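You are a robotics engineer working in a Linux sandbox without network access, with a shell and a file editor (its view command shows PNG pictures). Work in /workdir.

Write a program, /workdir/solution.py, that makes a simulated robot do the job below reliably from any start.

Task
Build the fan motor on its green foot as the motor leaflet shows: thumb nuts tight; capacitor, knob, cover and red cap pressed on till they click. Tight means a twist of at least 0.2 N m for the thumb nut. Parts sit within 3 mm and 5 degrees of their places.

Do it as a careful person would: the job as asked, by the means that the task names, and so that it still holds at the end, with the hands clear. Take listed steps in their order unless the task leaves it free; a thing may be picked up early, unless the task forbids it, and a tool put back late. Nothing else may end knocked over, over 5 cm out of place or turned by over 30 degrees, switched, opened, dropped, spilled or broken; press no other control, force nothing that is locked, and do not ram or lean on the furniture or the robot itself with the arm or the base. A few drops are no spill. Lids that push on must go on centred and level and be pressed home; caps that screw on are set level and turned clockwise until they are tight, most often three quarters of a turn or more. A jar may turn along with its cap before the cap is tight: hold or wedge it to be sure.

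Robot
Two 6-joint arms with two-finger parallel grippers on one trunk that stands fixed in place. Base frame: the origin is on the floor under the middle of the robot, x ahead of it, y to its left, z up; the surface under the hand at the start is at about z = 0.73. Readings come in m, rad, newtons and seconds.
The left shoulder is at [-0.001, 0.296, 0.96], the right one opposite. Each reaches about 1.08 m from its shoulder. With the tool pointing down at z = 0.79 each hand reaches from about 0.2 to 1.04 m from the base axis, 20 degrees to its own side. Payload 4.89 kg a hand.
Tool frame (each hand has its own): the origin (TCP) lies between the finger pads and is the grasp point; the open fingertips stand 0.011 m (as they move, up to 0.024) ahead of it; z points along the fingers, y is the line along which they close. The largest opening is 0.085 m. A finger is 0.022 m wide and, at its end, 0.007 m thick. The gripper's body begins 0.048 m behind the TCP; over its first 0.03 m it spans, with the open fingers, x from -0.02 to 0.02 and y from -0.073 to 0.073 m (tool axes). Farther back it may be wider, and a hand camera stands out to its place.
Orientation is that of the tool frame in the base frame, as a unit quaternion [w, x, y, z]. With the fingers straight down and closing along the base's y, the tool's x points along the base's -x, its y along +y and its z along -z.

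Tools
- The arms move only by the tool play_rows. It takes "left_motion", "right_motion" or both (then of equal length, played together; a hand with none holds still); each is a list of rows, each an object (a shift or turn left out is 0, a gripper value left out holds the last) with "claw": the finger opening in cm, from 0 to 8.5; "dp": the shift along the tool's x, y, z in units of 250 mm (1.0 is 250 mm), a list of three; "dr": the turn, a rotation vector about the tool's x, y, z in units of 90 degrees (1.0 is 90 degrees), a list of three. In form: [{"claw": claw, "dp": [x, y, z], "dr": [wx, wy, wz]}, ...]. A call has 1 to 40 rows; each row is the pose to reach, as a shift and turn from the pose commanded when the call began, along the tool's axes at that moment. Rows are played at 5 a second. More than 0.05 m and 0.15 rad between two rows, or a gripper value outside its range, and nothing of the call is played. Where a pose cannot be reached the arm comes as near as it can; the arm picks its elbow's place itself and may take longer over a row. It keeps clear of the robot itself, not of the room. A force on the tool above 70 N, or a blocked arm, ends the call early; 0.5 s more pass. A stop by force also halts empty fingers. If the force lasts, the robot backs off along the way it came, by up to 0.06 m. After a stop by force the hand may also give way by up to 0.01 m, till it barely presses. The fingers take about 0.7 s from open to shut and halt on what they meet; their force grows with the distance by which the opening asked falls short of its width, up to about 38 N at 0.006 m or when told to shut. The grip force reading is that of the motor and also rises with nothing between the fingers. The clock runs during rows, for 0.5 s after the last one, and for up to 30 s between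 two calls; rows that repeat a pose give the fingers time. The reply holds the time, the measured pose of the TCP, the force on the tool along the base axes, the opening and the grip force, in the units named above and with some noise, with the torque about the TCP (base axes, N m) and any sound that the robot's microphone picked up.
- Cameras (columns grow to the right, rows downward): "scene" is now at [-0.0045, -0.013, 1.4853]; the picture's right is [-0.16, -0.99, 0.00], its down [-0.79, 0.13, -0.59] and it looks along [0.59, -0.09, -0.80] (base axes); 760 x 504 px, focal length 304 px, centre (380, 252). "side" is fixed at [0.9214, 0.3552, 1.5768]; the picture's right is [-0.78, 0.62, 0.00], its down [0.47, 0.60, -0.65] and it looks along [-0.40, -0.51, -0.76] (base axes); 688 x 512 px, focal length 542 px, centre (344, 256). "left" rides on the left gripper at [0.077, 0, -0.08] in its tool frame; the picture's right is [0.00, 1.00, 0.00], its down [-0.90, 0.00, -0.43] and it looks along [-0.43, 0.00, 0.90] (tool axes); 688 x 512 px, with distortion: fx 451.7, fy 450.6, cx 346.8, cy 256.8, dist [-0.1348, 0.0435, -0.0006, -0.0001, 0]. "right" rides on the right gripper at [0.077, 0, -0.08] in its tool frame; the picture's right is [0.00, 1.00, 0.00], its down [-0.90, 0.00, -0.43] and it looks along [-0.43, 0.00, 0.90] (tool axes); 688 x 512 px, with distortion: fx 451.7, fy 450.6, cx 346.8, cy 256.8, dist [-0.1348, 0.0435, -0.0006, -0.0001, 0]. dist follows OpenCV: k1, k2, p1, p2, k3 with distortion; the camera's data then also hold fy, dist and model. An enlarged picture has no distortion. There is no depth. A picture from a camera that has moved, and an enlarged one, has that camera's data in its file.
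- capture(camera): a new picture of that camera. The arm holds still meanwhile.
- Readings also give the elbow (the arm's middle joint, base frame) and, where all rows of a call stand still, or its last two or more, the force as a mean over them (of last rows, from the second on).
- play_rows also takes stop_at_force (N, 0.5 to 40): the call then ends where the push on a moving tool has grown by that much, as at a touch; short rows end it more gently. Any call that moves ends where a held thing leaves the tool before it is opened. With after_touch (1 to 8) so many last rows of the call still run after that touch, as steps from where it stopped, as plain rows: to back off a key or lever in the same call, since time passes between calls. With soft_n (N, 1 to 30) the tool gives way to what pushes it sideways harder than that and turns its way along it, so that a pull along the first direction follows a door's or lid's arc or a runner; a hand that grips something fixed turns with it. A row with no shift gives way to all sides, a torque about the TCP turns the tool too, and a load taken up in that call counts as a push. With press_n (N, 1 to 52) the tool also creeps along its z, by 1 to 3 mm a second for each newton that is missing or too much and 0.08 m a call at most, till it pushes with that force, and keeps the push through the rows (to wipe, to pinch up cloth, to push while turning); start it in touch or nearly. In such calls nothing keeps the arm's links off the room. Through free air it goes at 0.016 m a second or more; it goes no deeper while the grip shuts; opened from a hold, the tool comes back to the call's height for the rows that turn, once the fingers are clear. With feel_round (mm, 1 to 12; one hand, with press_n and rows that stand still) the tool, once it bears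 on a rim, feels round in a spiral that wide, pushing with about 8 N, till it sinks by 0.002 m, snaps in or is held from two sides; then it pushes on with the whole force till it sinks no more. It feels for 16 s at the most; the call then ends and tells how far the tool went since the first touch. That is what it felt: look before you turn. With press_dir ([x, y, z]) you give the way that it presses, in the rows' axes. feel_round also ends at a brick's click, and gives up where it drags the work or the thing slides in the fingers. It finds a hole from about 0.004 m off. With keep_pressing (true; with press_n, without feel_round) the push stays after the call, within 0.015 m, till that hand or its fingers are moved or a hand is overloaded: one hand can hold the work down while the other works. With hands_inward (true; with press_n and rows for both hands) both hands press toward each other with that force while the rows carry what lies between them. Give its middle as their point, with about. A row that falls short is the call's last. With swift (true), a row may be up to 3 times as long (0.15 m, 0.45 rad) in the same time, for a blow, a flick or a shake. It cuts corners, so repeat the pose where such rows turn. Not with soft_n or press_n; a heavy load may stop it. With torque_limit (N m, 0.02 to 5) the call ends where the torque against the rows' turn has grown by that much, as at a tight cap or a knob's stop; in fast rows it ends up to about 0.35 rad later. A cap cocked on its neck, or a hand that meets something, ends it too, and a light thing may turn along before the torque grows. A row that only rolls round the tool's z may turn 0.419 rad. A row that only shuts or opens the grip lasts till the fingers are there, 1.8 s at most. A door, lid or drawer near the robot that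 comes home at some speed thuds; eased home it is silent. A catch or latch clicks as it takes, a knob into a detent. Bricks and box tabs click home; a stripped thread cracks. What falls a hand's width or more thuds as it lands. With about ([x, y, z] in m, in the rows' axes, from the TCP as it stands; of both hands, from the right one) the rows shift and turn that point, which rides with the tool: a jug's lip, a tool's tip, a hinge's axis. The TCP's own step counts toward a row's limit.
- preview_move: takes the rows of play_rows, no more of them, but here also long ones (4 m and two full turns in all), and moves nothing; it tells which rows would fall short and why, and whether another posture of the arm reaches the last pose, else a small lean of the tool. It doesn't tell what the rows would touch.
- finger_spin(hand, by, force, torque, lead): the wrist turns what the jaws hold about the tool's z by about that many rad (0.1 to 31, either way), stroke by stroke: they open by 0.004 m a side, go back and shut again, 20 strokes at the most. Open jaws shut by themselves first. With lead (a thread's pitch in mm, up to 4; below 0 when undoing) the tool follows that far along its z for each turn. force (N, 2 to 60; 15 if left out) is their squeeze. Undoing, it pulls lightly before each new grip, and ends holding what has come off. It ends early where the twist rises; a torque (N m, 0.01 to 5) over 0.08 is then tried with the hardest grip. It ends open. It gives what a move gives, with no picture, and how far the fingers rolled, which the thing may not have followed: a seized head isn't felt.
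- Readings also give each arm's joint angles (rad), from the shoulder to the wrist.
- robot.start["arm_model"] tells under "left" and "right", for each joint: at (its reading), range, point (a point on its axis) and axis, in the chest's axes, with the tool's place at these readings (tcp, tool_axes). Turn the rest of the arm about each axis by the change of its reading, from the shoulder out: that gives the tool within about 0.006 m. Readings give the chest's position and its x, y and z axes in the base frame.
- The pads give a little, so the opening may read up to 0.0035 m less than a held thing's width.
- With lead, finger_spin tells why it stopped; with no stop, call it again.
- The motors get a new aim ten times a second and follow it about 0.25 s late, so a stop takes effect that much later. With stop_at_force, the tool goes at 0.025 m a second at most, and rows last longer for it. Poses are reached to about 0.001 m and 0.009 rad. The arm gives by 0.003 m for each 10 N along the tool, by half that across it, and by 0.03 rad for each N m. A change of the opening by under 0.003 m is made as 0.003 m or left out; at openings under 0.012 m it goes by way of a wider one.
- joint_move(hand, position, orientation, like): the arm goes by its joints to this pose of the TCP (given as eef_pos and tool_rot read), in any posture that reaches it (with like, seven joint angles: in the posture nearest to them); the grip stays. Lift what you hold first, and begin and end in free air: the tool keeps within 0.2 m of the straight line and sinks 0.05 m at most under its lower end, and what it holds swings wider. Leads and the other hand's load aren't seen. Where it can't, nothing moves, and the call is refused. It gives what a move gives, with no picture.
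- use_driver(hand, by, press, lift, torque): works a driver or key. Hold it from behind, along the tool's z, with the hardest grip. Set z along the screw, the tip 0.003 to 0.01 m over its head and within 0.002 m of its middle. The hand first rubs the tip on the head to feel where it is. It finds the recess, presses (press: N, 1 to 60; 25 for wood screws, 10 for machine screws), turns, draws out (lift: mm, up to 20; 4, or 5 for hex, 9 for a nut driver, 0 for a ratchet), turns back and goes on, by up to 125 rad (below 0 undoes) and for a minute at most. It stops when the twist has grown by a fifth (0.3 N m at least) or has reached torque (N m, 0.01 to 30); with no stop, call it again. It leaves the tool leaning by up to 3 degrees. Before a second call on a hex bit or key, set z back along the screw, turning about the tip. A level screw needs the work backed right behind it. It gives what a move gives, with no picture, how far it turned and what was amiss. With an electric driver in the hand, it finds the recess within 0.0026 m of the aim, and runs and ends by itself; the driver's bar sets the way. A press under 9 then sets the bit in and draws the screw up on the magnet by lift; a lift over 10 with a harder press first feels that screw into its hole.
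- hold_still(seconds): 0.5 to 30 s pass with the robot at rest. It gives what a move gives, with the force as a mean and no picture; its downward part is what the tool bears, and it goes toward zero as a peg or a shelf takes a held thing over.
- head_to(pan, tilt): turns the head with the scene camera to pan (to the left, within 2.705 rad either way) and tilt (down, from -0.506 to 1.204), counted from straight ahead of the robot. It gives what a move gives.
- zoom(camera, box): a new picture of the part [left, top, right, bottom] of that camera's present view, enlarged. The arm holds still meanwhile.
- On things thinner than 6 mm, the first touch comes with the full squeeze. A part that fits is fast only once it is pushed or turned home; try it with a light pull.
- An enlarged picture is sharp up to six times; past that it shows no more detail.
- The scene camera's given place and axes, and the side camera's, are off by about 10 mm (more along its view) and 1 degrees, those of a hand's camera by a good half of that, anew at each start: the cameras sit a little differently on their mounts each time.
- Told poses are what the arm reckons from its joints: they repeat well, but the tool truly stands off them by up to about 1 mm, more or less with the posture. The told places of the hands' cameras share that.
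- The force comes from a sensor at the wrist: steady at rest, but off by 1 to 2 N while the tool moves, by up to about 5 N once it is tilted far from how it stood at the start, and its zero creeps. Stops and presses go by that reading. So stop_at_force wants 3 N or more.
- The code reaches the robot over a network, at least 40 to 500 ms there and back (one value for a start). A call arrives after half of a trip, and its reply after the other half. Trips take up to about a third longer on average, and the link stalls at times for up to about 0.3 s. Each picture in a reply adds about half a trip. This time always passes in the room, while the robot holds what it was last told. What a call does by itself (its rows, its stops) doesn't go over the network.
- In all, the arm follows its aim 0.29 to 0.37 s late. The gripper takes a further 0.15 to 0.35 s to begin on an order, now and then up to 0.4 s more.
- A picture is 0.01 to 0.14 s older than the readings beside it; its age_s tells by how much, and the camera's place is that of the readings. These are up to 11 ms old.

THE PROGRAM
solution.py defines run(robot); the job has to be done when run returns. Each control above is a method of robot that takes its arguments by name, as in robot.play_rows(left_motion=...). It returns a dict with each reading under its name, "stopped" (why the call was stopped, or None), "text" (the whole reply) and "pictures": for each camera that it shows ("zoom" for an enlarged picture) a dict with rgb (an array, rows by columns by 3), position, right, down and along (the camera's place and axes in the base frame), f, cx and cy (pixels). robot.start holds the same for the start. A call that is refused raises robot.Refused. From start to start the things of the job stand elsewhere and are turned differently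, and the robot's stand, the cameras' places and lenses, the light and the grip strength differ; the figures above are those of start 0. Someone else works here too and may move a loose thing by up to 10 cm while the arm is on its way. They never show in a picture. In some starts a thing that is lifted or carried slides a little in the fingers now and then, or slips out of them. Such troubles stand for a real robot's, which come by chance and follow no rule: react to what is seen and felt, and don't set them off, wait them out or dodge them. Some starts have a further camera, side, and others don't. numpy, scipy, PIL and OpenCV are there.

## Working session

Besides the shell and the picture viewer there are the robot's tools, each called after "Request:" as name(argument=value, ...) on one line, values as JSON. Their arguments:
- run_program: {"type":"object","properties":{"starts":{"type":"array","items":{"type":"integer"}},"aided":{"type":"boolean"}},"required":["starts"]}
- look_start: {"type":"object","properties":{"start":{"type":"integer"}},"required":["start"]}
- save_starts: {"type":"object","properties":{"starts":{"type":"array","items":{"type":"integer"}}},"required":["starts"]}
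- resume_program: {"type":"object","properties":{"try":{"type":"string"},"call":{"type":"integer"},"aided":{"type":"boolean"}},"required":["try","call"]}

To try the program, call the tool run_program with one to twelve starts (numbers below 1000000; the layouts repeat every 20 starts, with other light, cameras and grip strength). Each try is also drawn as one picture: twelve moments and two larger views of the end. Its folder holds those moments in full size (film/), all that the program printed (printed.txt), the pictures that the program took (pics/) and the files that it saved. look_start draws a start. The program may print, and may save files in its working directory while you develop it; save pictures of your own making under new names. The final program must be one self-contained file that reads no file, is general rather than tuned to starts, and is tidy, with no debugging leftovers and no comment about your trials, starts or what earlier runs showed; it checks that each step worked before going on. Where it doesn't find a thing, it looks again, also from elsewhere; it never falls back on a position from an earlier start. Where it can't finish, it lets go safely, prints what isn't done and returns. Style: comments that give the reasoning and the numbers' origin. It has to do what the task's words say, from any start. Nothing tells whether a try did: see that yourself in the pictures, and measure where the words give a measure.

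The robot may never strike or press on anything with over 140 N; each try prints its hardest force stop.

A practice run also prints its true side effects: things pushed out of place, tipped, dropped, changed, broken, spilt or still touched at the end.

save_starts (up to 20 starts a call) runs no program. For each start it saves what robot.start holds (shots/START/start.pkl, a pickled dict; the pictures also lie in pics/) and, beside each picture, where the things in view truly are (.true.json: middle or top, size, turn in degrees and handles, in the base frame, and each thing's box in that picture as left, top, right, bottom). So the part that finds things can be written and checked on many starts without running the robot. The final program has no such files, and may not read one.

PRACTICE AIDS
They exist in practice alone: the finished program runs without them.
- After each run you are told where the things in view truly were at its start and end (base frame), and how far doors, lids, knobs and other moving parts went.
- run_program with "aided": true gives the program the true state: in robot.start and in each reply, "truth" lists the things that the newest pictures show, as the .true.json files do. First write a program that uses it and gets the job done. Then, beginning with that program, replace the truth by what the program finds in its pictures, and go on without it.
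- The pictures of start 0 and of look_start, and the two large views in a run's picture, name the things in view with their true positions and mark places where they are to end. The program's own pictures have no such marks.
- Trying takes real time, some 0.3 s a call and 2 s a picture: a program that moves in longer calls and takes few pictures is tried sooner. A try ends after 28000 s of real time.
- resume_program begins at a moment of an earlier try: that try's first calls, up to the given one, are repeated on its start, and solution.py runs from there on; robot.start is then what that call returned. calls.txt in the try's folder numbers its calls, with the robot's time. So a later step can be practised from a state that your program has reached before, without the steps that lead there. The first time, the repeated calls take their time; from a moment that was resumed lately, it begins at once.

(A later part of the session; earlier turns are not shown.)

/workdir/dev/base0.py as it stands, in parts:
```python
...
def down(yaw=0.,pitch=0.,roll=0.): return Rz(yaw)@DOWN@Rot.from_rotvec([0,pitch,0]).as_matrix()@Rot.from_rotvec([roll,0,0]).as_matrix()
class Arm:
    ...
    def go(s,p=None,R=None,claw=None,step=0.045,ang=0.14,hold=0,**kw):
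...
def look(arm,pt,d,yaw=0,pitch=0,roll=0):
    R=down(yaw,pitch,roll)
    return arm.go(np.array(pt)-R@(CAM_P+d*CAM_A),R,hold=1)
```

```bash
cd /workdir; d=$(ls -d runs/* | tail -1); cat $d/printed.txt | cut -c1-2500; ls $d/pics
```

```text
/workdir/runs/004_start1 ['.link', 'solution.py', 'printed.txt', 'pics'] True 2 ['Refused', 'start']
right 7 rows real 1.1 t 2.2 err [-0.8  0.3  0.1] [ 0.002 -0.006  0.   ] f [-0.2 -0.3  0.5] w 0.0852 None []
time_s: 2.2
left_eef_pos: [0.6343, 0.259, 1.0208]
left_tool_rot: [0.0, 0.0, 1.0, 0.0]
left_wrist_force: [0.5, -0.3, -0.9]
left_torque: [0.03, 0.08, -0.01]
left_grip_width: 0.0852
left_grasp_force: 0.0
left_joint angles: [0.045, 0.25, 0.0, 1.604, 1.852, 1.571, 0.047]
left_elbow: [0.164, 0.4081, 1.3722]
right_eef_pos: [0.4992, -0.4497, 1.1001]
right_tool_rot: [0.003, 0.0, 1.0, 0.001]
right_wrist_force: [-0.2, -0.3, 0.5]
right_torque: [0.06, -0.01, -0.02]
right_grip_width: 0.0852
right_grasp_force: 0.2
right_joint angles: [-0.379, -0.171, 0.0, 1.836, 1.67, 1.567, -0.379]
right_elbow: [-0.0039, -0.387, 1.379]
right joints allow a turn about the tool's z of: [3.316, -2.618]
chest position: [-0.0001, 0.0001, 0.96]
chest axes: [[1.0, -0.0001, 0.0001], [0.0001, 1.0, 0.0], [-0.0001, 0.0, 1.0]]
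head pan, tilt: [-0.016, 1.077]
dict_keys(['stopped', 'text', 'time_s', 'left_eef_pos', 'left_tool_rot', 'left_wrist_force', 'left_torque', 'left_grip_width', 'left_grasp_force', 'left_joint angles', 'left_elbow', 'right_eef_pos', 'right_tool_rot', 'right_wrist_force', 'right_torque', 'right_grip_width', 'right_grasp_force', 'right_joint angles', 'right_elbow', "right joints allow a turn about the tool's z of", 'chest position', 'chest axes', 'head pan, tilt', 'truth', 'pictures'])
left 5 rows real 0.8 t 4.0 err [-0.6  0.2  0.2] [ 0.    -0.004  0.   ] f [ 0.8 -0.3 -0.3] w 0.0852 None []
left 5 rows real 0.8 t 6.0 err [-0.4 -0.1 -0.7] [0.0024 0.0015 0.0015] f [ 0.2  0.  -1.1] w 0.0852 None []
cap 1.1723048686981201
zoom 0.8205790519714355
left 4 rows real 0.8 t 8.2 err [-0.4  0.2  0.4] [-0.004  0.002  0.   ] f [ 0.4 -0.6  0.1] w 0.0852 None []
cap 0.8910527229309082
zoom 0.8530049324035645
left 9 rows real 1.2 t 11.4 err [-0.4 -0.4  0.1] [-0.0028 -0.0005  0.0018] f [ 0.3 -0.4 -0.5] w 0.0852 None []
cap 1.0959925651550293
zoom 0.906963586807251
left 9 rows real 1.3 t 14.6 err [-0.2 -0.2  0.1] [-0.0004 -0.0007  0.002 ] f [ 1.3 -0.6  0.3] w 0.0852 None []
cap 1.0884613990783691
zoom 0.928722620010376
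1.63 times; it has an f, cx and cy of its own {'position': array([0.19  , 0.0291, 0.9449]), 'right': array([-4.0e-04,  1.0e+00,  1.9e-03]), 'down': array([ 0.6633, -0.0011,  0.7484]), 'along': array([ 0.7484,  0.0015, -0.6633]), 'f': 734.5, 'cx': 348.8, 'cy': 255.8, 'age_s': 0.1} (510, 688, 3)
dict_keys(['stopped', 'text', '1.63 times; it has an f, cx and cy of its own', 'truth', 'pictures'])
[{'name': 'black end shield', 'centre': [0.254, 0.227, 0.742], 'size': [0.084, 0.084, 0.024], 'yaw': -99.0, 'tilt': 0, 'foot_top_z': [0.73, 0.754]}, {'name': 'ball bearing', 'centre': [0.304, -0.234, 0.745], 'size': [0.032, 0.032, 0.01], 'yaw': 108.0, 'tilt': 0, 'foot_top_z': [0.74, 0.75]}, {'name': 'wound stator', 'centre': [0.266, 0.073, 0.751], 'size': [0.081, 0.081, 0.042], 'yaw': 49.0, 'tilt': 0, 'foot_top_z': [0.73, 0.772]}, {'name': 'rotor', 'centre': [0.269, 0.321, 0.792], 'size': [0.044, 0.042, 0.125], 'yaw': 141.0, 'tilt': 0, 'foot_top_z': [0.73, 0.855]}, {'name': 'shaft sleeve', 'centre': [0.326, -0.151, 0.745], 'size': [0.02, 0.02, 0.01], 'yaw': 101.0, 'tilt': 0, 'foot_top_z': [0.74, 0.75]}, {'name': 'ball bearing', 'centre': [0.283, -0.036, 0.735], 'size': [0.032, 0.032, 0.01], 'yaw': 140.0, 'tilt': 0, 'foot_top_z': [0.73, 0.74]}, {'name': 'silver end shield', 'centre': [0.395, 0.23, 0.751], 'size': [0.084, 0.084, 0.042], 'yaw': 102.0, 'tilt': 0, 'foot_top_z': [0.73, 0.772]}, {'name': 'dust collar', 'centre': [0.544, -0.037, 0.734], 'size': [0.03, 0.03, 0.008], 'yaw': 50.0, 'tilt': 0, 'foot_top_z': [0.73, 0.738]}, {'name': 'fan wheel', 'centre': [0.579, 0.343, 0.74], 'size': [0.113, 0.119, 0.02], 'yaw': -167.0, 'tilt': 0, 'foot_top_z': [0.73, 0.75]}, {'name': 'terminal block', 'centre': [0.539, -0.224, 0.744], 'size': [0.036, 0.018, 0.016], 'yaw': -44.0, 'tilt': 20, 'foot_top_z':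 [0.73, 0.758]}, {'name': 'thumb nut', 'centre': [0.34, -0.08, 0.742], 'size': [0.025, 0.025, 0.014], 'yaw': -1.0, 'tilt': 90, 'foot_top_z': [0.724, 0.76]}, {'name': 'thumb nut', 'centre': [0.521, -0.273, 0.747], 'size': [0.025, 0.025, 0.014], 'yaw': -67.0, 'tilt': 0, 'foot_top_z': [0.74, 0.754]}, {'name': 'thumb nut', 'centre': [0.326, -0.291, 0.747], 'size': [0.025, 0.025, 0.014], 'yaw': -122.0, 'tilt': 0, 'foot_top_z': [0.74, 0.754]}, {'name': 'thumb nut', 'centre': [0.551, 0.128, 0.737], 'size': [0.025, 0.025, 0.014], 'yaw': -88.0, 'tilt': 0, 'foot_top_z': [0.73, 0.744]}, {'name': 'shaft cap', 'centre': [0.567, 0.085, 0.736], 'size': [0.022, 0.022, 0.013], 'yaw': -66.0, 'tilt': 0, 'foot_top_z': [0.73, 0.743]}, {'name': 'capacitor', 'centre': [0.242, -0.307, 0.742], 'size': [0.025, 0.024, 0.052], 'yaw': 157.0, 'tilt': 90, 'foot_top_z': [0.73, 0.754]}]
000_left.json
000_left.png
000_right.json
000_right.png
000_scene.json
000_scene.png
000_side.json
000_side.png
005_left.json
005_left.png
006_zoom.json
006_zoom.png
008_left.json
008_left.png
009_zoom.json
009_zoom.png
012_left.json
012_left.png
013_zoom.json
013_zoom.png
015_left.json
015_left.png
016_zoom.json
016_zoom.png
```

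View /workdir/runs/004_start1/pics/006_zoom.png

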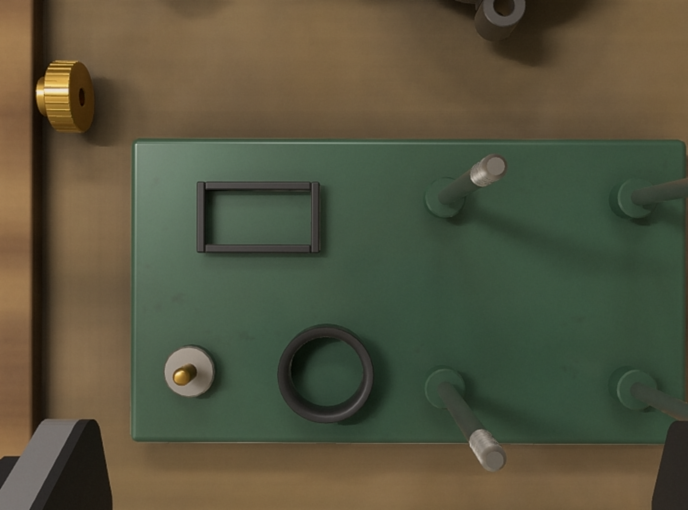

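View /workdir/runs/004_start1/pics/016_zoom.png

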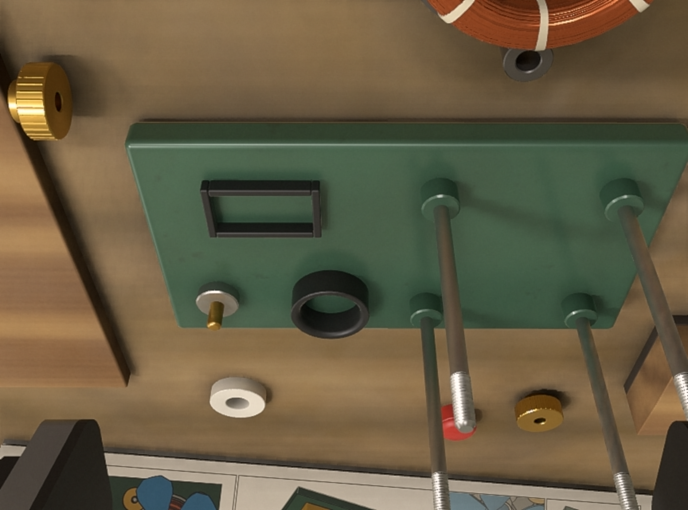

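```bash
cd /workdir; cat dev/base0.py > solution.py; cat >> solution.py <<'E'
def back(p,u,v,z):
    d=p['along']+p['right']*(u-p['cx'])/p['f']+p['down']*(v-p['cy'])/p['f']
    return p['position']+d*(z-p['position'][2])/d[2]
def run(robot):
    L=Arm(robot,'left');Rr=Arm(robot,'right')
    P=robot.start['pictures']
    T={}
    for t in robot.start['truth']: T.setdefault(t['name'],t['centre'])
    knob=back(P['right'],347,192,0.74);cover=back(P['scene'],488,281,0.74)
    foot=back(P['left'],205,145,0.745);block=back(P['left'],385,245,0.76)
    print(knob,cover,foot,block)
    data={}
    def shoot(arm,name,pt,size,d,views):
        for yaw,pitch in views:
            look(arm,pt,d,yaw,pitch)
            w=size/d*451.7/2;h=w*512/688
            r=robot.zoom(camera=arm.h,box=[347-w,257-h,347+w,257+h])
            data.setdefault(name,[]).append(dict(r['pictures']['zoom'],hand=arm.h,p=arm.p,R=arm.R))
    Rr.go([0.45,-0.5,1.1],down())
    V=[(0,0.44),(0,-0.3),(-1.2,0),(1.2,0)]
    shoot(L,'foot',foot+[0,0,0.025],0.26,0.30,V+[(-2.4,0),(2.0,0.1)])
    shoot(L,'foot1',foot+[0,0.045,0.045],0.16,0.28,V)
    shoot(L,'foot2',foot+[0,-0.05,0.0],0.14,0.30,V)
    for n,s in(('black end shield',.15),('wound stator',.15),('silver end shield',.15),('fan wheel',.18)):
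        shoot(L,n,np.array(T[n]),s,0.30,V)
    shoot(L,'block',block,0.12,0.30,V[:3])
    shoot(L,'rotor',np.array(T['rotor']),0.17,0.28,V[:2]+[(-0.5,-0.45)])
    L.go([0.45,0.3,1.1],down())
    for n,s,pt in(('bearing',.07,[0.646,-0.306,0.745]),('nut',.07,[0.511,-0.289,0.747]),('shaft sleeve',.07,0),('dust collar',.07,0),('terminal block',.07,0),('shaft cap',.07,0),('capacitor',.09,0),('knob',.07,knob),('cover',.10,cover)):
        shoot(Rr,n,np.array(T[n] if n in T else pt),s,0.25,V)
    shoot(Rr,'footR',foot+[0,0,0.025],0.26,0.30,V+[(-2.0,0),(2.4,0.1)])
    pickle.dump(data,open('data.pkl','wb'))
E
```

```text
(no output)
```

Request:
run_program(starts=[0], aided=true)

```text
start 0: the program ran to its end; ended at 273 s after 158 calls; force stops 0; side effects: none; picture: runs/005_start0/film.png
truly, at the start (base frame, m): black end shield middle [0.391, 0.002, 0.742], turned -116.0 degrees; ball bearing middle [0.646, -0.306, 0.745], turned -15.0 degrees; wound stator middle [0.425, 0.189, 0.751], turned -97.0 degrees; rotor middle [0.662, -0.029, 0.792], turned 30.0 degrees; shaft sleeve middle [0.454, -0.495, 0.735], turned -92.0 degrees; ball bearing middle [0.689, -0.151, 0.735], turned -7.0 degrees; silver end shield middle [0.531, 0.122, 0.751], turned -5.0 degrees; dust collar middle [0.42, -0.166, 0.734], turned 48.0 degrees; fan wheel middle [0.664, 0.177, 0.74], turned -91.0 degrees; terminal block middle [0.74, -0.474, 0.738], turned -178.0 degrees; thumb nut middle [0.429, -0.088, 0.737], turned 128.0 degrees; thumb nut middle [0.363, -0.311, 0.737], turned -105.0 degrees; thumb nut middle [0.511, -0.289, 0.747], turned -77.0 degrees; thumb nut middle [0.831, -0.439, 0.737], turned 180.0 degrees; shaft cap middle [0.724, -0.425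, 0.736], turned -126.0 degrees; capacitor middle [0.357, -0.246, 0.742], turned 67.0 degrees
truly, at the end (base frame, m): black end shield middle [0.391, 0.002, 0.742], turned -116.0 degrees; ball bearing middle [0.646, -0.306, 0.745], turned -15.0 degrees; wound stator middle [0.425, 0.189, 0.751], turned -97.0 degrees; rotor middle [0.662, -0.029, 0.792], turned 30.0 degrees; shaft sleeve middle [0.454, -0.495, 0.735], turned -92.0 degrees; ball bearing middle [0.689, -0.151, 0.735], turned -7.0 degrees; silver end shield middle [0.531, 0.122, 0.751], turned -5.0 degrees; dust collar middle [0.42, -0.166, 0.734], turned 48.0 degrees; fan wheel middle [0.664, 0.177, 0.74], turned -91.0 degrees; terminal block middle [0.74, -0.474, 0.738], turned -178.0 degrees; thumb nut middle [0.429, -0.088, 0.737], turned 128.0 degrees; thumb nut middle [0.363, -0.311, 0.737], turned -105.0 degrees; thumb nut middle [0.511, -0.289, 0.747], turned -77.0 degrees; thumb nut middle [0.831, -0.439, 0.737], turned 180.0 degrees; shaft cap middle [0.724, -0.425, 0.736], turned -126.0 degrees; capacitor middle [0.357, -0.246, 0.742], turned 67.0 degrees
52 None []
right 10 rows real 2.0 t 198.3 err [-0.1 -0.8  0.5] [ 0.     -0.0005  0.    ] f [-0.6 -1.9  0.5] w 0.0852 None []
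right 6 rows real 1.8 t 200.9 err [-0.1 -0.7  0.5] [-0.0043 -0.0033  0.0014] f [1.5 0.7 0.6] w 0.0852 None []
right 9 rows real 2.0 t 204.0 err [-0.4 -0.8 -0. ] [-0.0011 -0.0017  0.0018] f [-0.1  0.   0.8] w 0.0852 None []
right 18 rows real 2.2 t 208.9 err [ 0.1 -0.7  0.5] [-0.0011  0.0017  0.001 ] f [0.6 0.3 0.3] w 0.0852 None []
right 10 rows real 1.6 t 212.2 err [-0.6 -1.   0.1] [ 0.     -0.0044  0.    ] f [-0.9 -1.7  0. ] w 0.0852 None []
right 6 rows real 1.2 t 214.6 err [ 2.8 -0.7  0.8] [-0.002   0.019  -0.0003] f [0.7 0.6 0.4] w 0.0852 None []
right 9 rows real 2.2 t 217.7 err [ 3.6 -0.8 -1.3] [ 0.0019  0.0205 -0.0054] f [-0.1 -0.3  0.1] w 0.0852 None []
right 18 rows real 2.2 t 222.6 err [ 3.1 -0.9 -0.7] [-0.0036  0.0194 -0.0018] f [0.3 0.  0.5] w 0.0852 None []
right 10 rows real 2.1 t 226.0 err [ 2.8 -1.1 -7.3] [-0.0024  0.0262 -0.0015] f [-0.1 -2.1  0.9] w 0.0852 None []
right 6 rows real 1.2 t 228.5 err [ 3.3 -0.6 -4.8] [-0.0017  0.019  -0.0023] f [1.1 0.7 0. ] w 0.0852 None []
right 9 rows real 1.3 t 231.6 err [ 3.  -1.2 -6.1] [ 0.0019  0.0205 -0.0038] f [-0.2 -0.1  0.3] w 0.0852 None []
right 18 rows real 2.0 t 236.5 err [ 3.8 -1.1 -5.7] [-0.0058  0.0227 -0.0018] f [-0.5 -0.2  0.9] w 0.0852 None []
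right 10 rows real 1.3 t 239.9 err [ 3.5 -1.2 -2.5] [0.0004 0.0242 0.002 ] f [ 0.2 -2.7  0.9] w 0.0852 None []
right 6 rows real 0.9 t 242.2 err [14.1 -0.8  1.3] [0.002  0.0937 0.0003] f [0.8 0.8 0.9] w 0.0852 None []
right 9 rows real 1.2 t 245.3 err [15.3 -1.1 -5.5] [-0.0032  0.1016 -0.0004] f [-0.4 -0.4  0.8] w 0.0852 None []
right 18 rows real 2.0 t 250.2 err [15.7 -1.2 -5.3] [ 0.001   0.0976 -0.0007] f [ 0.4 -0.7  0.4] w 0.0852 None []
right 10 rows real 1.4 t 253.7 err [ 21.8  -1.3 -27. ] [-0.0015  0.0985  0.0024] f [-0.3 -2.5  0.6] w 0.0852 None []
right 6 rows real 1.0 t 256.3 err [ 20.1  -0.7 -12.2] [-0.0023  0.0997  0.0017] f [1.4 0.7 0.6] w 0.0852 None []
right 9 rows real 1.2 t 259.4 err [ 21.8  -1.1 -21.6] [-0.0032  0.1016 -0.0004] f [-0.4  0.2  0.6] w 0.0852 None []
right 18 rows real 2.1 t 264.3 err [ 22.5  -0.6 -22. ] [ 0.0022  0.096  -0.0007] f [-0.2  0.   0.8] w 0.0852 None []
right 23 rows real 2.1 t 268.8 err [ 10.1 -26.4 -24.2] [-0.0471  0.0925 -0.8675] f [-0.4 -0.4  0.1] w 0.0852 None []
right 14 rows real 1.9 t 272.9 err [-43.   -4.3 -19.5] [-0.0423  0.091  -0.866 ] f [ 0.2 -1.  -0.1] w 0.0852 None []
```

```bash
cd /workdir; d=$(ls -d runs/* | tail -1); cat $d/printed.txt | cut -c1-200 | awk 'NR<6 || !/None/'; cp $d/data.pkl dev/geo0.pkl; python3 - <<'E'
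import pickle,numpy as np,cv2
D=pickle.load(open('dev/geo0.pkl','rb'))
for k,v in D.items():
    ims=[cv2.resize(p['rgb'],(688,512)) for p in v[:4]]
    while len(ims)<4: ims.append(ims[0]*0)
    cv2.imwrite('pics/g_%s.png'%k.replace(' ','_'),np.vstack([np.hstack(ims[:2]),np.hstack(ims[2:])])[...,::-1])
E
```

```text
[ 0.58548587 -0.5078558   0.74      ] [ 0.38967475 -0.38634866  0.74      ] [ 0.56118904 -0.09224933  0.745     ] [0.64512025 0.05897389 0.76      ]
right 3 rows real 0.6 t 1.4 err [-0.1 -0.5 -0.2] [ 0.    -0.006  0.   ] f [ 0.   0.6 -0.3] w 0.0852 None []
left 4 rows real 0.8 t 3.2 err [-0.3 -0.6  0.1] [ 0.0015 -0.0005 -0.0024] f [0.5 0.9 0.2] w 0.0852 None []
left 6 rows real 1.0 t 5.9 err [0.4 0.  0.1] [0.004  0.0009 0.0006] f [ 0.1 -0.9 -0.2] w 0.0852 None []
left 9 rows real 1.3 t 9.1 err [-0.3 -0.   0. ] [-0.0011 -0.0017  0.0018] f [-0.2 -0.5  0.3] w 0.0852 None []
```

View /workdir/pics/g_black_end_shield.png

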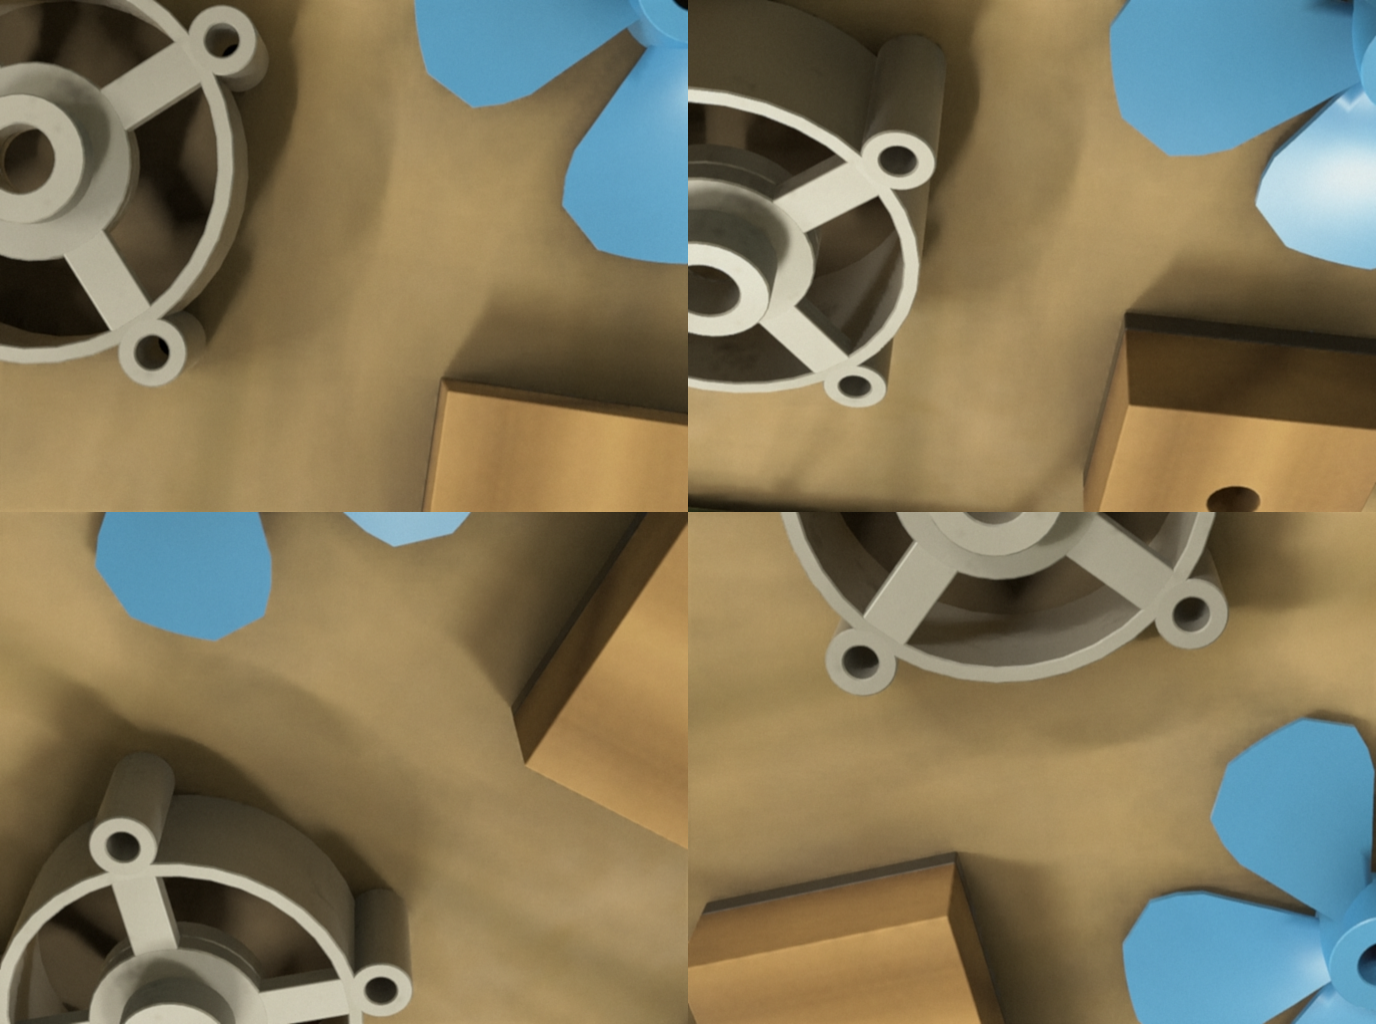

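View /workdir/pics/g_wound_stator.png

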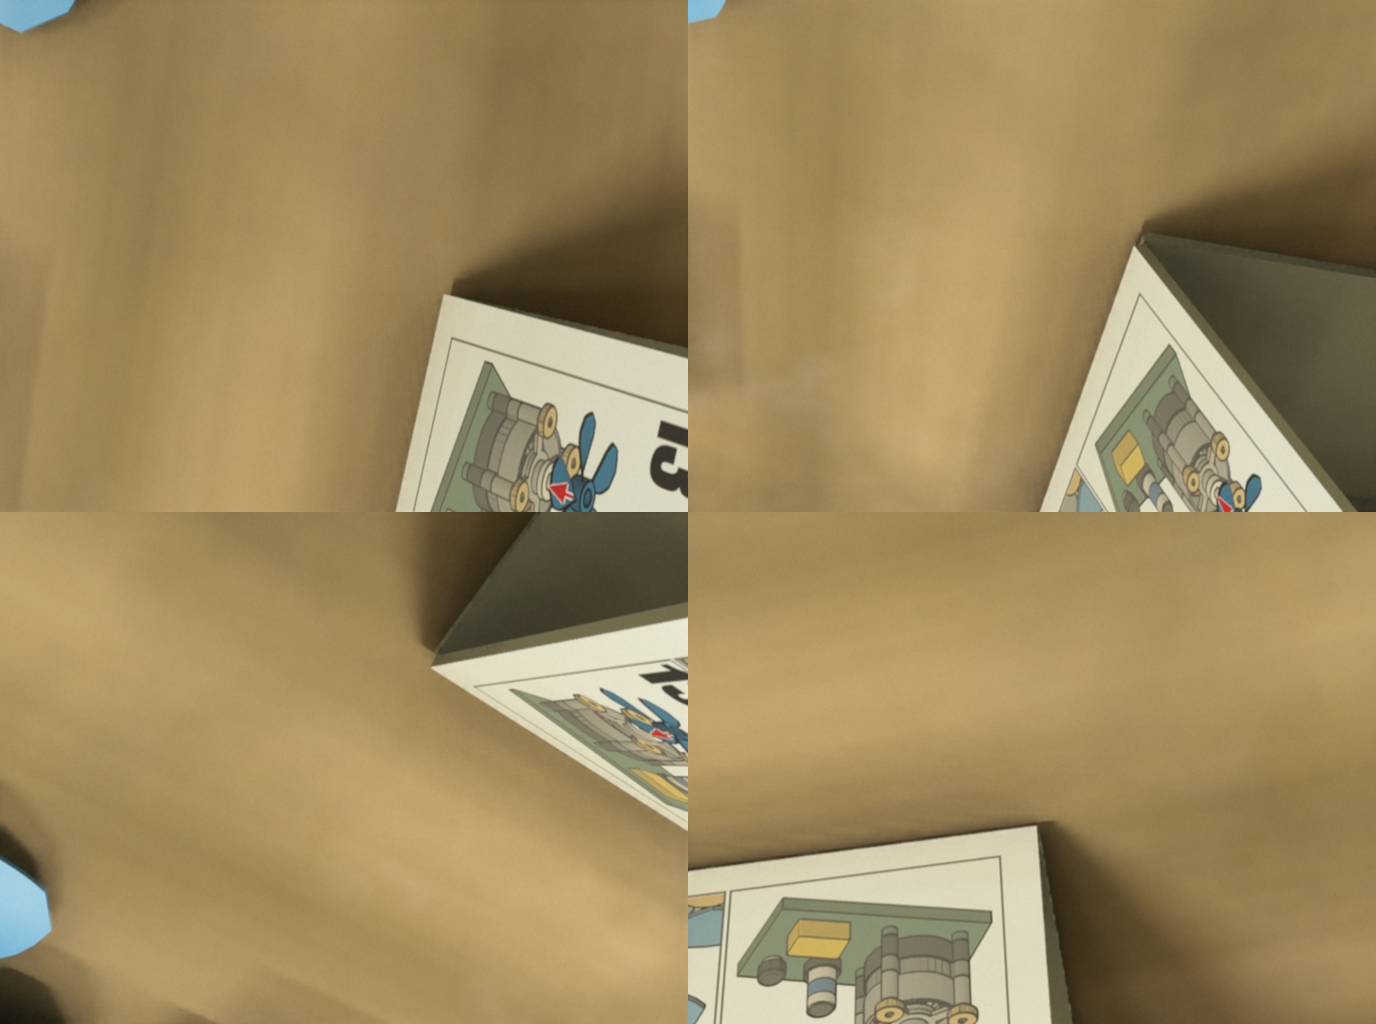

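View /workdir/pics/g_silver_end_shield.png

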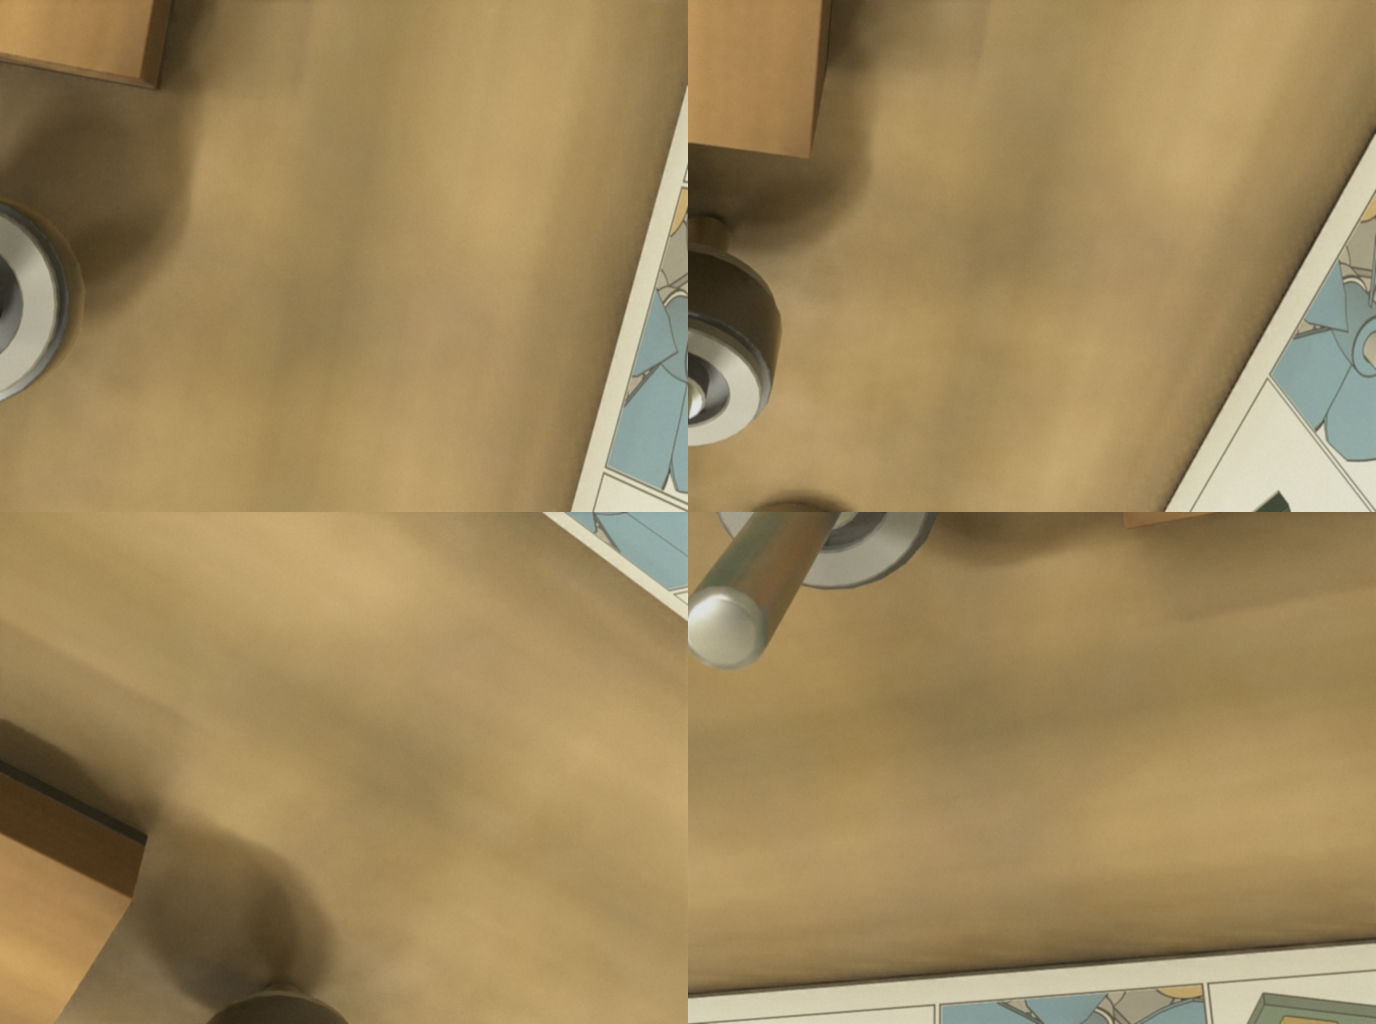

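View /workdir/pics/g_fan_wheel.png

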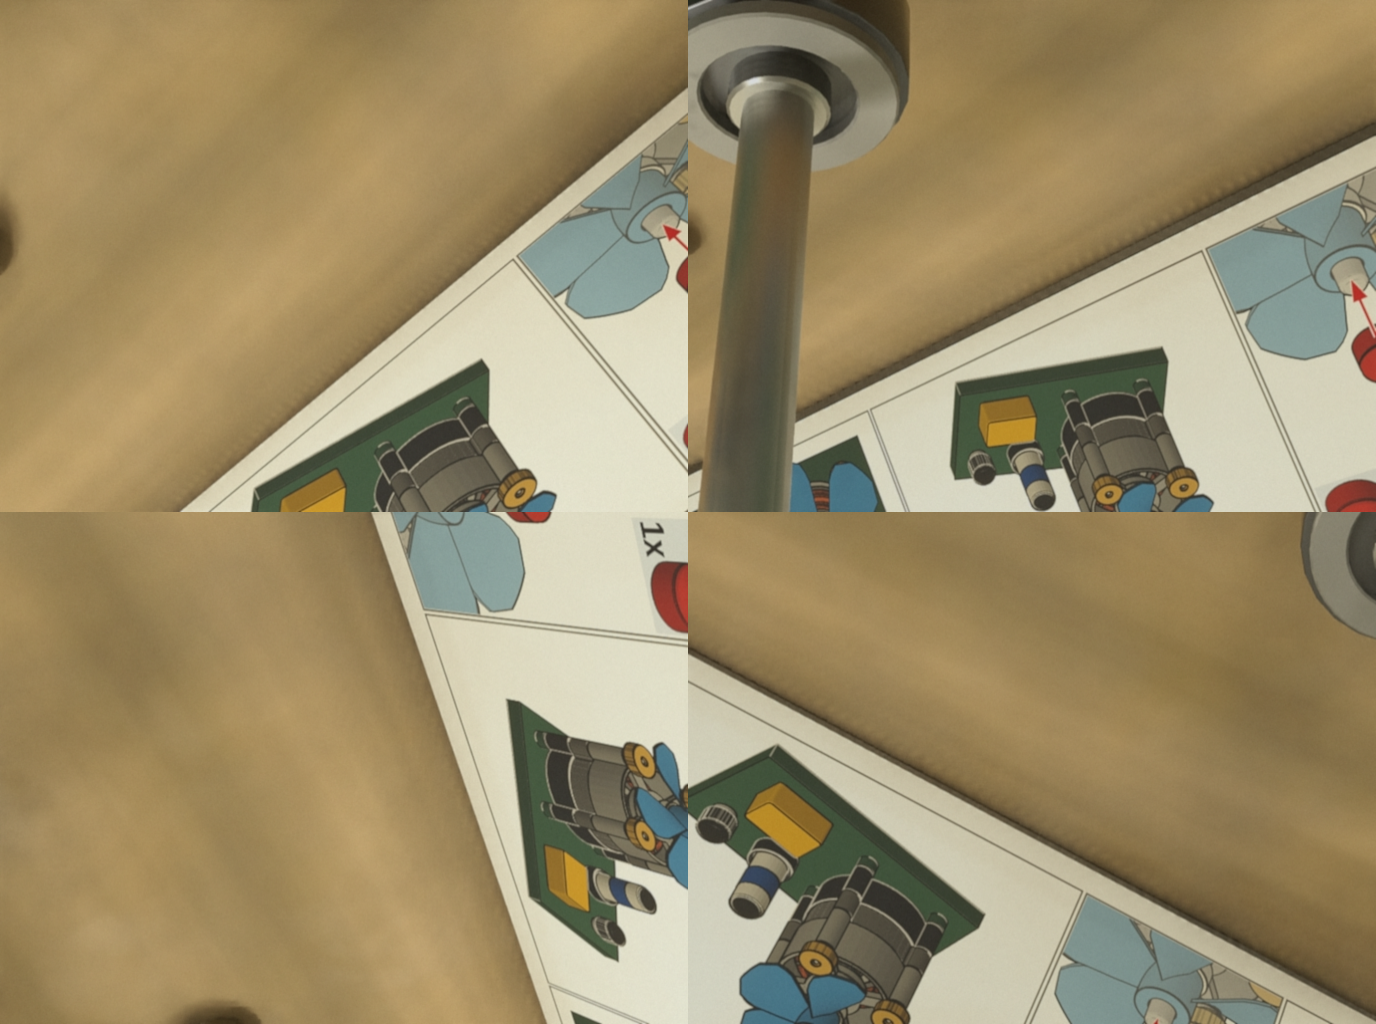

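View /workdir/pics/g_rotor.png

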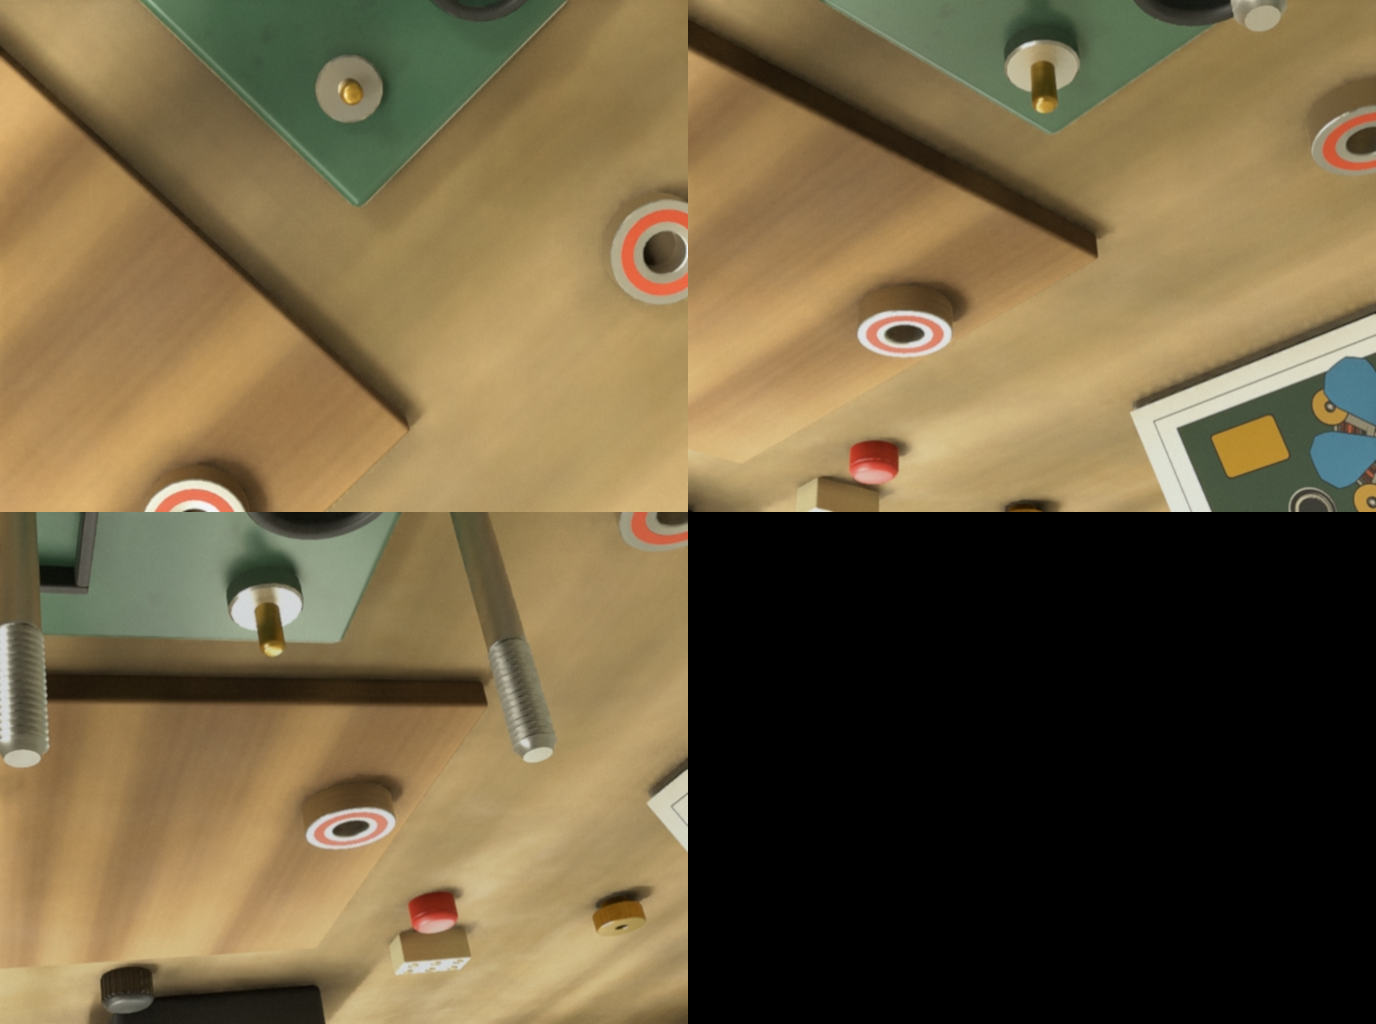

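```bash
cd /workdir
cat > dev/base0.py <<'E'
import numpy as np, time, os, pickle, cv2
from scipy.spatial.transform import Rotation as Rot
def quat_R(q): return Rot.from_quat([q[1],q[2],q[3],q[0]]).as_matrix()
def rot(v): return cv2.Rodrigues(np.asarray(v,float))[0]
def rotvec(R): return Rot.from_matrix(R).as_rotvec()
def Rz(a): return rot([0,0,a])
DOWN=np.diag([-1.,1,-1])
def down(yaw=0.,pitch=0.,roll=0.): return Rz(yaw)@DOWN@rot([0,pitch,0])@rot([roll,0,0])
def split(R):
    a=-R[:,2];ax=np.cross([0,0,1.],a);n=np.linalg.norm(ax)
    sw=ax/max(n,1e-12)*np.arctan2(n,a[2]);T=rot(-sw)@R@DOWN
    return sw,np.arctan2(T[1,0],T[0,0])
LOG=open('log.txt','w')
def log(*a): print(*a,file=LOG,flush=True)
class Arm:
    def __init__(s,robot,h):
        s.robot=robot;s.h=h;s.read(robot.start);s.cp=s.p.copy();s.cR=s.R.copy()
        s.base=np.array([0.06,0.42 if h=='left' else -0.42])
    def read(s,r):
        s.r=r;s.p=np.array(r[s.h+'_eef_pos']);s.R=quat_R(r[s.h+'_tool_rot']);s.f=np.array(r[s.h+'_wrist_force']);s.w=r[s.h+'_grip_width'];s.q=np.array(r[s.h+'_joint angles'])
    def wrap(s,yaw,p):
        d=p[:2]-s.base;c=np.arctan2(d[1],d[0])+(0.2 if s.h=='left' else -0.25)
        return c+(yaw-c+np.pi)%(2*np.pi)-np.pi
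    def go(s,p=None,R=None,claw=None,step=0.045,ang=0.13,hold=0,**kw):
        p=s.cp if p is None else np.array(p,float);R=s.cR if R is None else R
        s0,y0=split(s.cR);s1,y1=split(R);y0=s.wrap(y0,s.cp);y1=s.wrap(y1,p)
        n=max(1,int(np.ceil(max(np.linalg.norm(p-s.cp)/step,np.hypot(np.linalg.norm(s1-s0),y1-y0)/ang))))
        ts=[i/n for i in list(range(1,n+1))+[n]*hold]
        poses=[(s.cp+(p-s.cp)*t,rot(s0+(s1-s0)*t)@Rz(y0+(y1-y0)*t)@DOWN) for t in ts]
        while poses:
            k=40
            for i,(a,b) in enumerate(poses[:40]):
                if np.linalg.norm(rotvec(s.cR.T@b))>3.0: k=i;break
            r=s.play(poses[:k],claw,**kw);poses=poses[k:]
            if s.short: break
        return r
    def play(s,poses,claw=None,**kw):
        rows=[]
        for p,R in poses:
            row={'dp':(s.cR.T@(p-s.cp)/0.25).tolist(),'dr':(rotvec(s.cR.T@R)/(np.pi/2)).tolist()}
            if claw is not None: row['claw']=claw*100
            rows.append(row)
        t=time.time()
        r=s.robot.play_rows(**{s.h+'_motion':rows},**kw);s.read(r)
        s.cp=p.copy();s.cR=R.copy()
        e=rotvec(s.R@R.T)
        log(s.h,len(rows),'rows real %.1f'%(time.time()-t),'t',r['time_s'],'p',s.p,'err',np.round((s.p-p)*1000,1),np.round(e,4),'f',s.f,'w',s.w,r[s.h+'_grasp_force'],r['stopped'])
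        extra=[l for l in r['text'].split('\n') if not l.startswith(('left_','right_','time_s','chest','head','left joints','right joints'))]
        if extra: log('    ',extra)
        s.short=bool(r['stopped']) or np.linalg.norm(s.p-p)>0.003 or np.linalg.norm(e)>0.015
        if s.short: s.cp=s.p.copy();s.cR=s.R.copy()
        return r
CAM_P=np.array([0.077,0,-0.08]);CAM_A=np.array([-0.43,0,0.903])
def look(arm,pt,d,yaw=0,pitch=0,roll=0):
    R=down(yaw,pitch,roll)
    return arm.go(np.array(pt)-R@(CAM_P+d*CAM_A),R,hold=1)
def back(p,u,v,z):
    d=p['along']+p['right']*(u-p['cx'])/p['f']+p['down']*(v-p['cy'])/p['f']
    return p['position']+d*(z-p['position'][2])/d[2]
def proj(p,X):
    d=np.array(X)-p['position'];return np.array([d@p['right'],d@p['down']])/(d@p['along'])*p['f']+[p['cx'],p['cy']]
E
cat dev/base0.py > solution.py; cat >> solution.py <<'E'
def run(robot):
    L=Arm(robot,'left');Rr=Arm(robot,'right')
    P=robot.start['pictures']
    T={}
    for t in robot.start['truth']: T.setdefault(t['name'],t['centre'])
    knob=back(P['right'],347,192,0.74);cover=back(P['scene'],488,281,0.74)
    foot=back(P['left'],205,145,0.745);block=back(P['left'],385,245,0.76)
    data={}
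    def shoot(arm,name,pt,size,d,views):
        for yaw,pitch in views:
            look(arm,pt,d,yaw,pitch)
            w=size/d*451.7/2;h=w*512/688
            R=arm.R;c=dict(position=arm.p+R@CAM_P,along=R@CAM_A,right=R[:,1],down=R@[-0.903,0,-0.43],f=451.7,cx=347,cy=257)
            u,v=proj(c,pt)
            r=robot.zoom(camera=arm.h,box=[u-w,v-h,u+w,v+h])
            data.setdefault(name,[]).append(dict(r['pictures']['zoom'],hand=arm.h,p=arm.p,R=arm.R))
    Rr.go([0.45,-0.5,1.1],down())
    V=[(0,0.44),(0,-0.3),(-1.2,0),(1.2,0)]
    shoot(L,'foot',foot+[0,0,0.025],0.26,0.30,V+[(1.9,0.1),(-2.4,0)])
    shoot(L,'foot1',foot+[0,0.045,0.045],0.16,0.28,V)
    shoot(L,'foot2',foot+[0,-0.05,0.0],0.14,0.30,V)
    for n,s in(('black end shield',.15),('wound stator',.15),('silver end shield',.15),('fan wheel',.18)):
        shoot(L,n,np.array(T[n]),s,0.30,V)
    shoot(L,'block',block,0.12,0.30,V[:3])
    shoot(L,'rotor',np.array(T['rotor']),0.17,0.28,V[:2]+[(-0.5,-0.45),(0.5,-0.6)])
    L.go([0.45,0.3,1.1],down())
    for n,s,pt in(('bearing',.07,[0.646,-0.306,0.745]),('nut',.07,[0.511,-0.289,0.747]),('shaft sleeve',.07,0),('dust collar',.07,0),('terminal block',.07,0),('shaft cap',.07,0),('capacitor',.09,0),('knob',.07,knob),('cover',.10,cover)):
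        shoot(Rr,n,np.array(T[n] if n in T else pt),s,0.25,V)
    shoot(Rr,'footR',foot+[0,0,0.025],0.26,0.30,V+[(2.4,0.1),(-1.9,0)])
    pickle.dump(data,open('data.pkl','wb'))
    # servo tests
    log('small moves')
    Rr.go([0.56,-0.26,0.85],down(),claw=0.0,hold=3)
    for d in (0.0003,0.0003,0.0003,-0.0003,-0.0003,0.001,-0.001):
        Rr.go(Rr.cp+[d,d,0],hold=1)
    for d in (0.003,0.003,-0.003,-0.003):
        Rr.go(R=rot([d,d,0])@Rr.cR,hold=1)
    log('touch')
    Rr.go([0.56,-0.26,0.785],hold=1)
    Rr.go([0.56,-0.26,0.755],step=0.002,stop_at_force=4)
    Rr.go(hold=2)
    Rr.go(Rr.cp+[0,0,0.005],hold=2)
    Rr.go([0.56,-0.26,0.755],step=0.0007,stop_at_force=4)
    Rr.go(hold=2)
    for w in (0.085,0.06,0.045,0.03,0.02,0.012):
        Rr.go([0.56,-0.26,0.772],claw=w,hold=4)
        Rr.go([0.56,-0.26,0.745],step=0.001,stop_at_force=4)
        Rr.go(Rr.cp+[0,0,0.015],hold=0)
E
```

```text
(no output)
```

Request:
run_program(starts=[0], aided=true)

```text
start 0: the program ran to its end; ended at 362 s after 198 calls; force stops 0; side effects: none; picture: runs/006_start0/film.png
truly, at the start (base frame, m): black end shield middle [0.391, 0.002, 0.742], turned -116.0 degrees; ball bearing middle [0.646, -0.306, 0.745], turned -15.0 degrees; wound stator middle [0.425, 0.189, 0.751], turned -97.0 degrees; rotor middle [0.662, -0.029, 0.792], turned 30.0 degrees; shaft sleeve middle [0.454, -0.495, 0.735], turned -92.0 degrees; ball bearing middle [0.689, -0.151, 0.735], turned -7.0 degrees; silver end shield middle [0.531, 0.122, 0.751], turned -5.0 degrees; dust collar middle [0.42, -0.166, 0.734], turned 48.0 degrees; fan wheel middle [0.664, 0.177, 0.74], turned -91.0 degrees; terminal block middle [0.74, -0.474, 0.738], turned -178.0 degrees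; thumb nut middle [0.429, -0.088, 0.737], turned 128.0 degrees; thumb nut middle [0.363, -0.311, 0.737], turned -105.0 degrees; thumb nut middle [0.511, -0.289, 0.747], turned -77.0 degrees; thumb nut middle [0.831, -0.439, 0.737], turned 180.0 degrees; shaft cap middle [0.724, -0.425, 0.736], turned -126.0 degrees; capacitor middle [0.357, -0.246, 0.742], turned 67.0 degrees
truly, at the end (base frame, m): black end shield middle [0.391, 0.002, 0.742], turned -116.0 degrees; ball bearing middle [0.646, -0.306, 0.745], turned -15.0 degrees; wound stator middle [0.425, 0.189, 0.751], turned -97.0 degrees; rotor middle [0.662, -0.029, 0.792], turned 30.0 degrees; shaft sleeve middle [0.454, -0.495, 0.735], turned -92.0 degrees; ball bearing middle [0.689, -0.151, 0.735], turned -7.0 degrees; silver end shield middle [0.531, 0.122, 0.751], turned -5.0 degrees; dust collar middle [0.42, -0.166, 0.734], turned 48.0 degrees; fan wheel middle [0.664, 0.177, 0.74], turned -91.0 degrees; terminal block middle [0.74, -0.474, 0.738], turned -178.0 degrees; thumb nut middle [0.429, -0.088, 0.737], turned 128.0 degrees; thumb nut middle [0.363, -0.311, 0.737], turned -105.0 degrees; thumb nut middle [0.511, -0.289, 0.747], turned -77.0 degrees; thumb nut middle [0.831, -0.439, 0.737], turned 180.0 degrees; shaft cap middle [0.724, -0.425, 0.736], turned -126.0 degrees; capacitor middle [0.357, -0.246, 0.742], turned 67.0 degrees
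```

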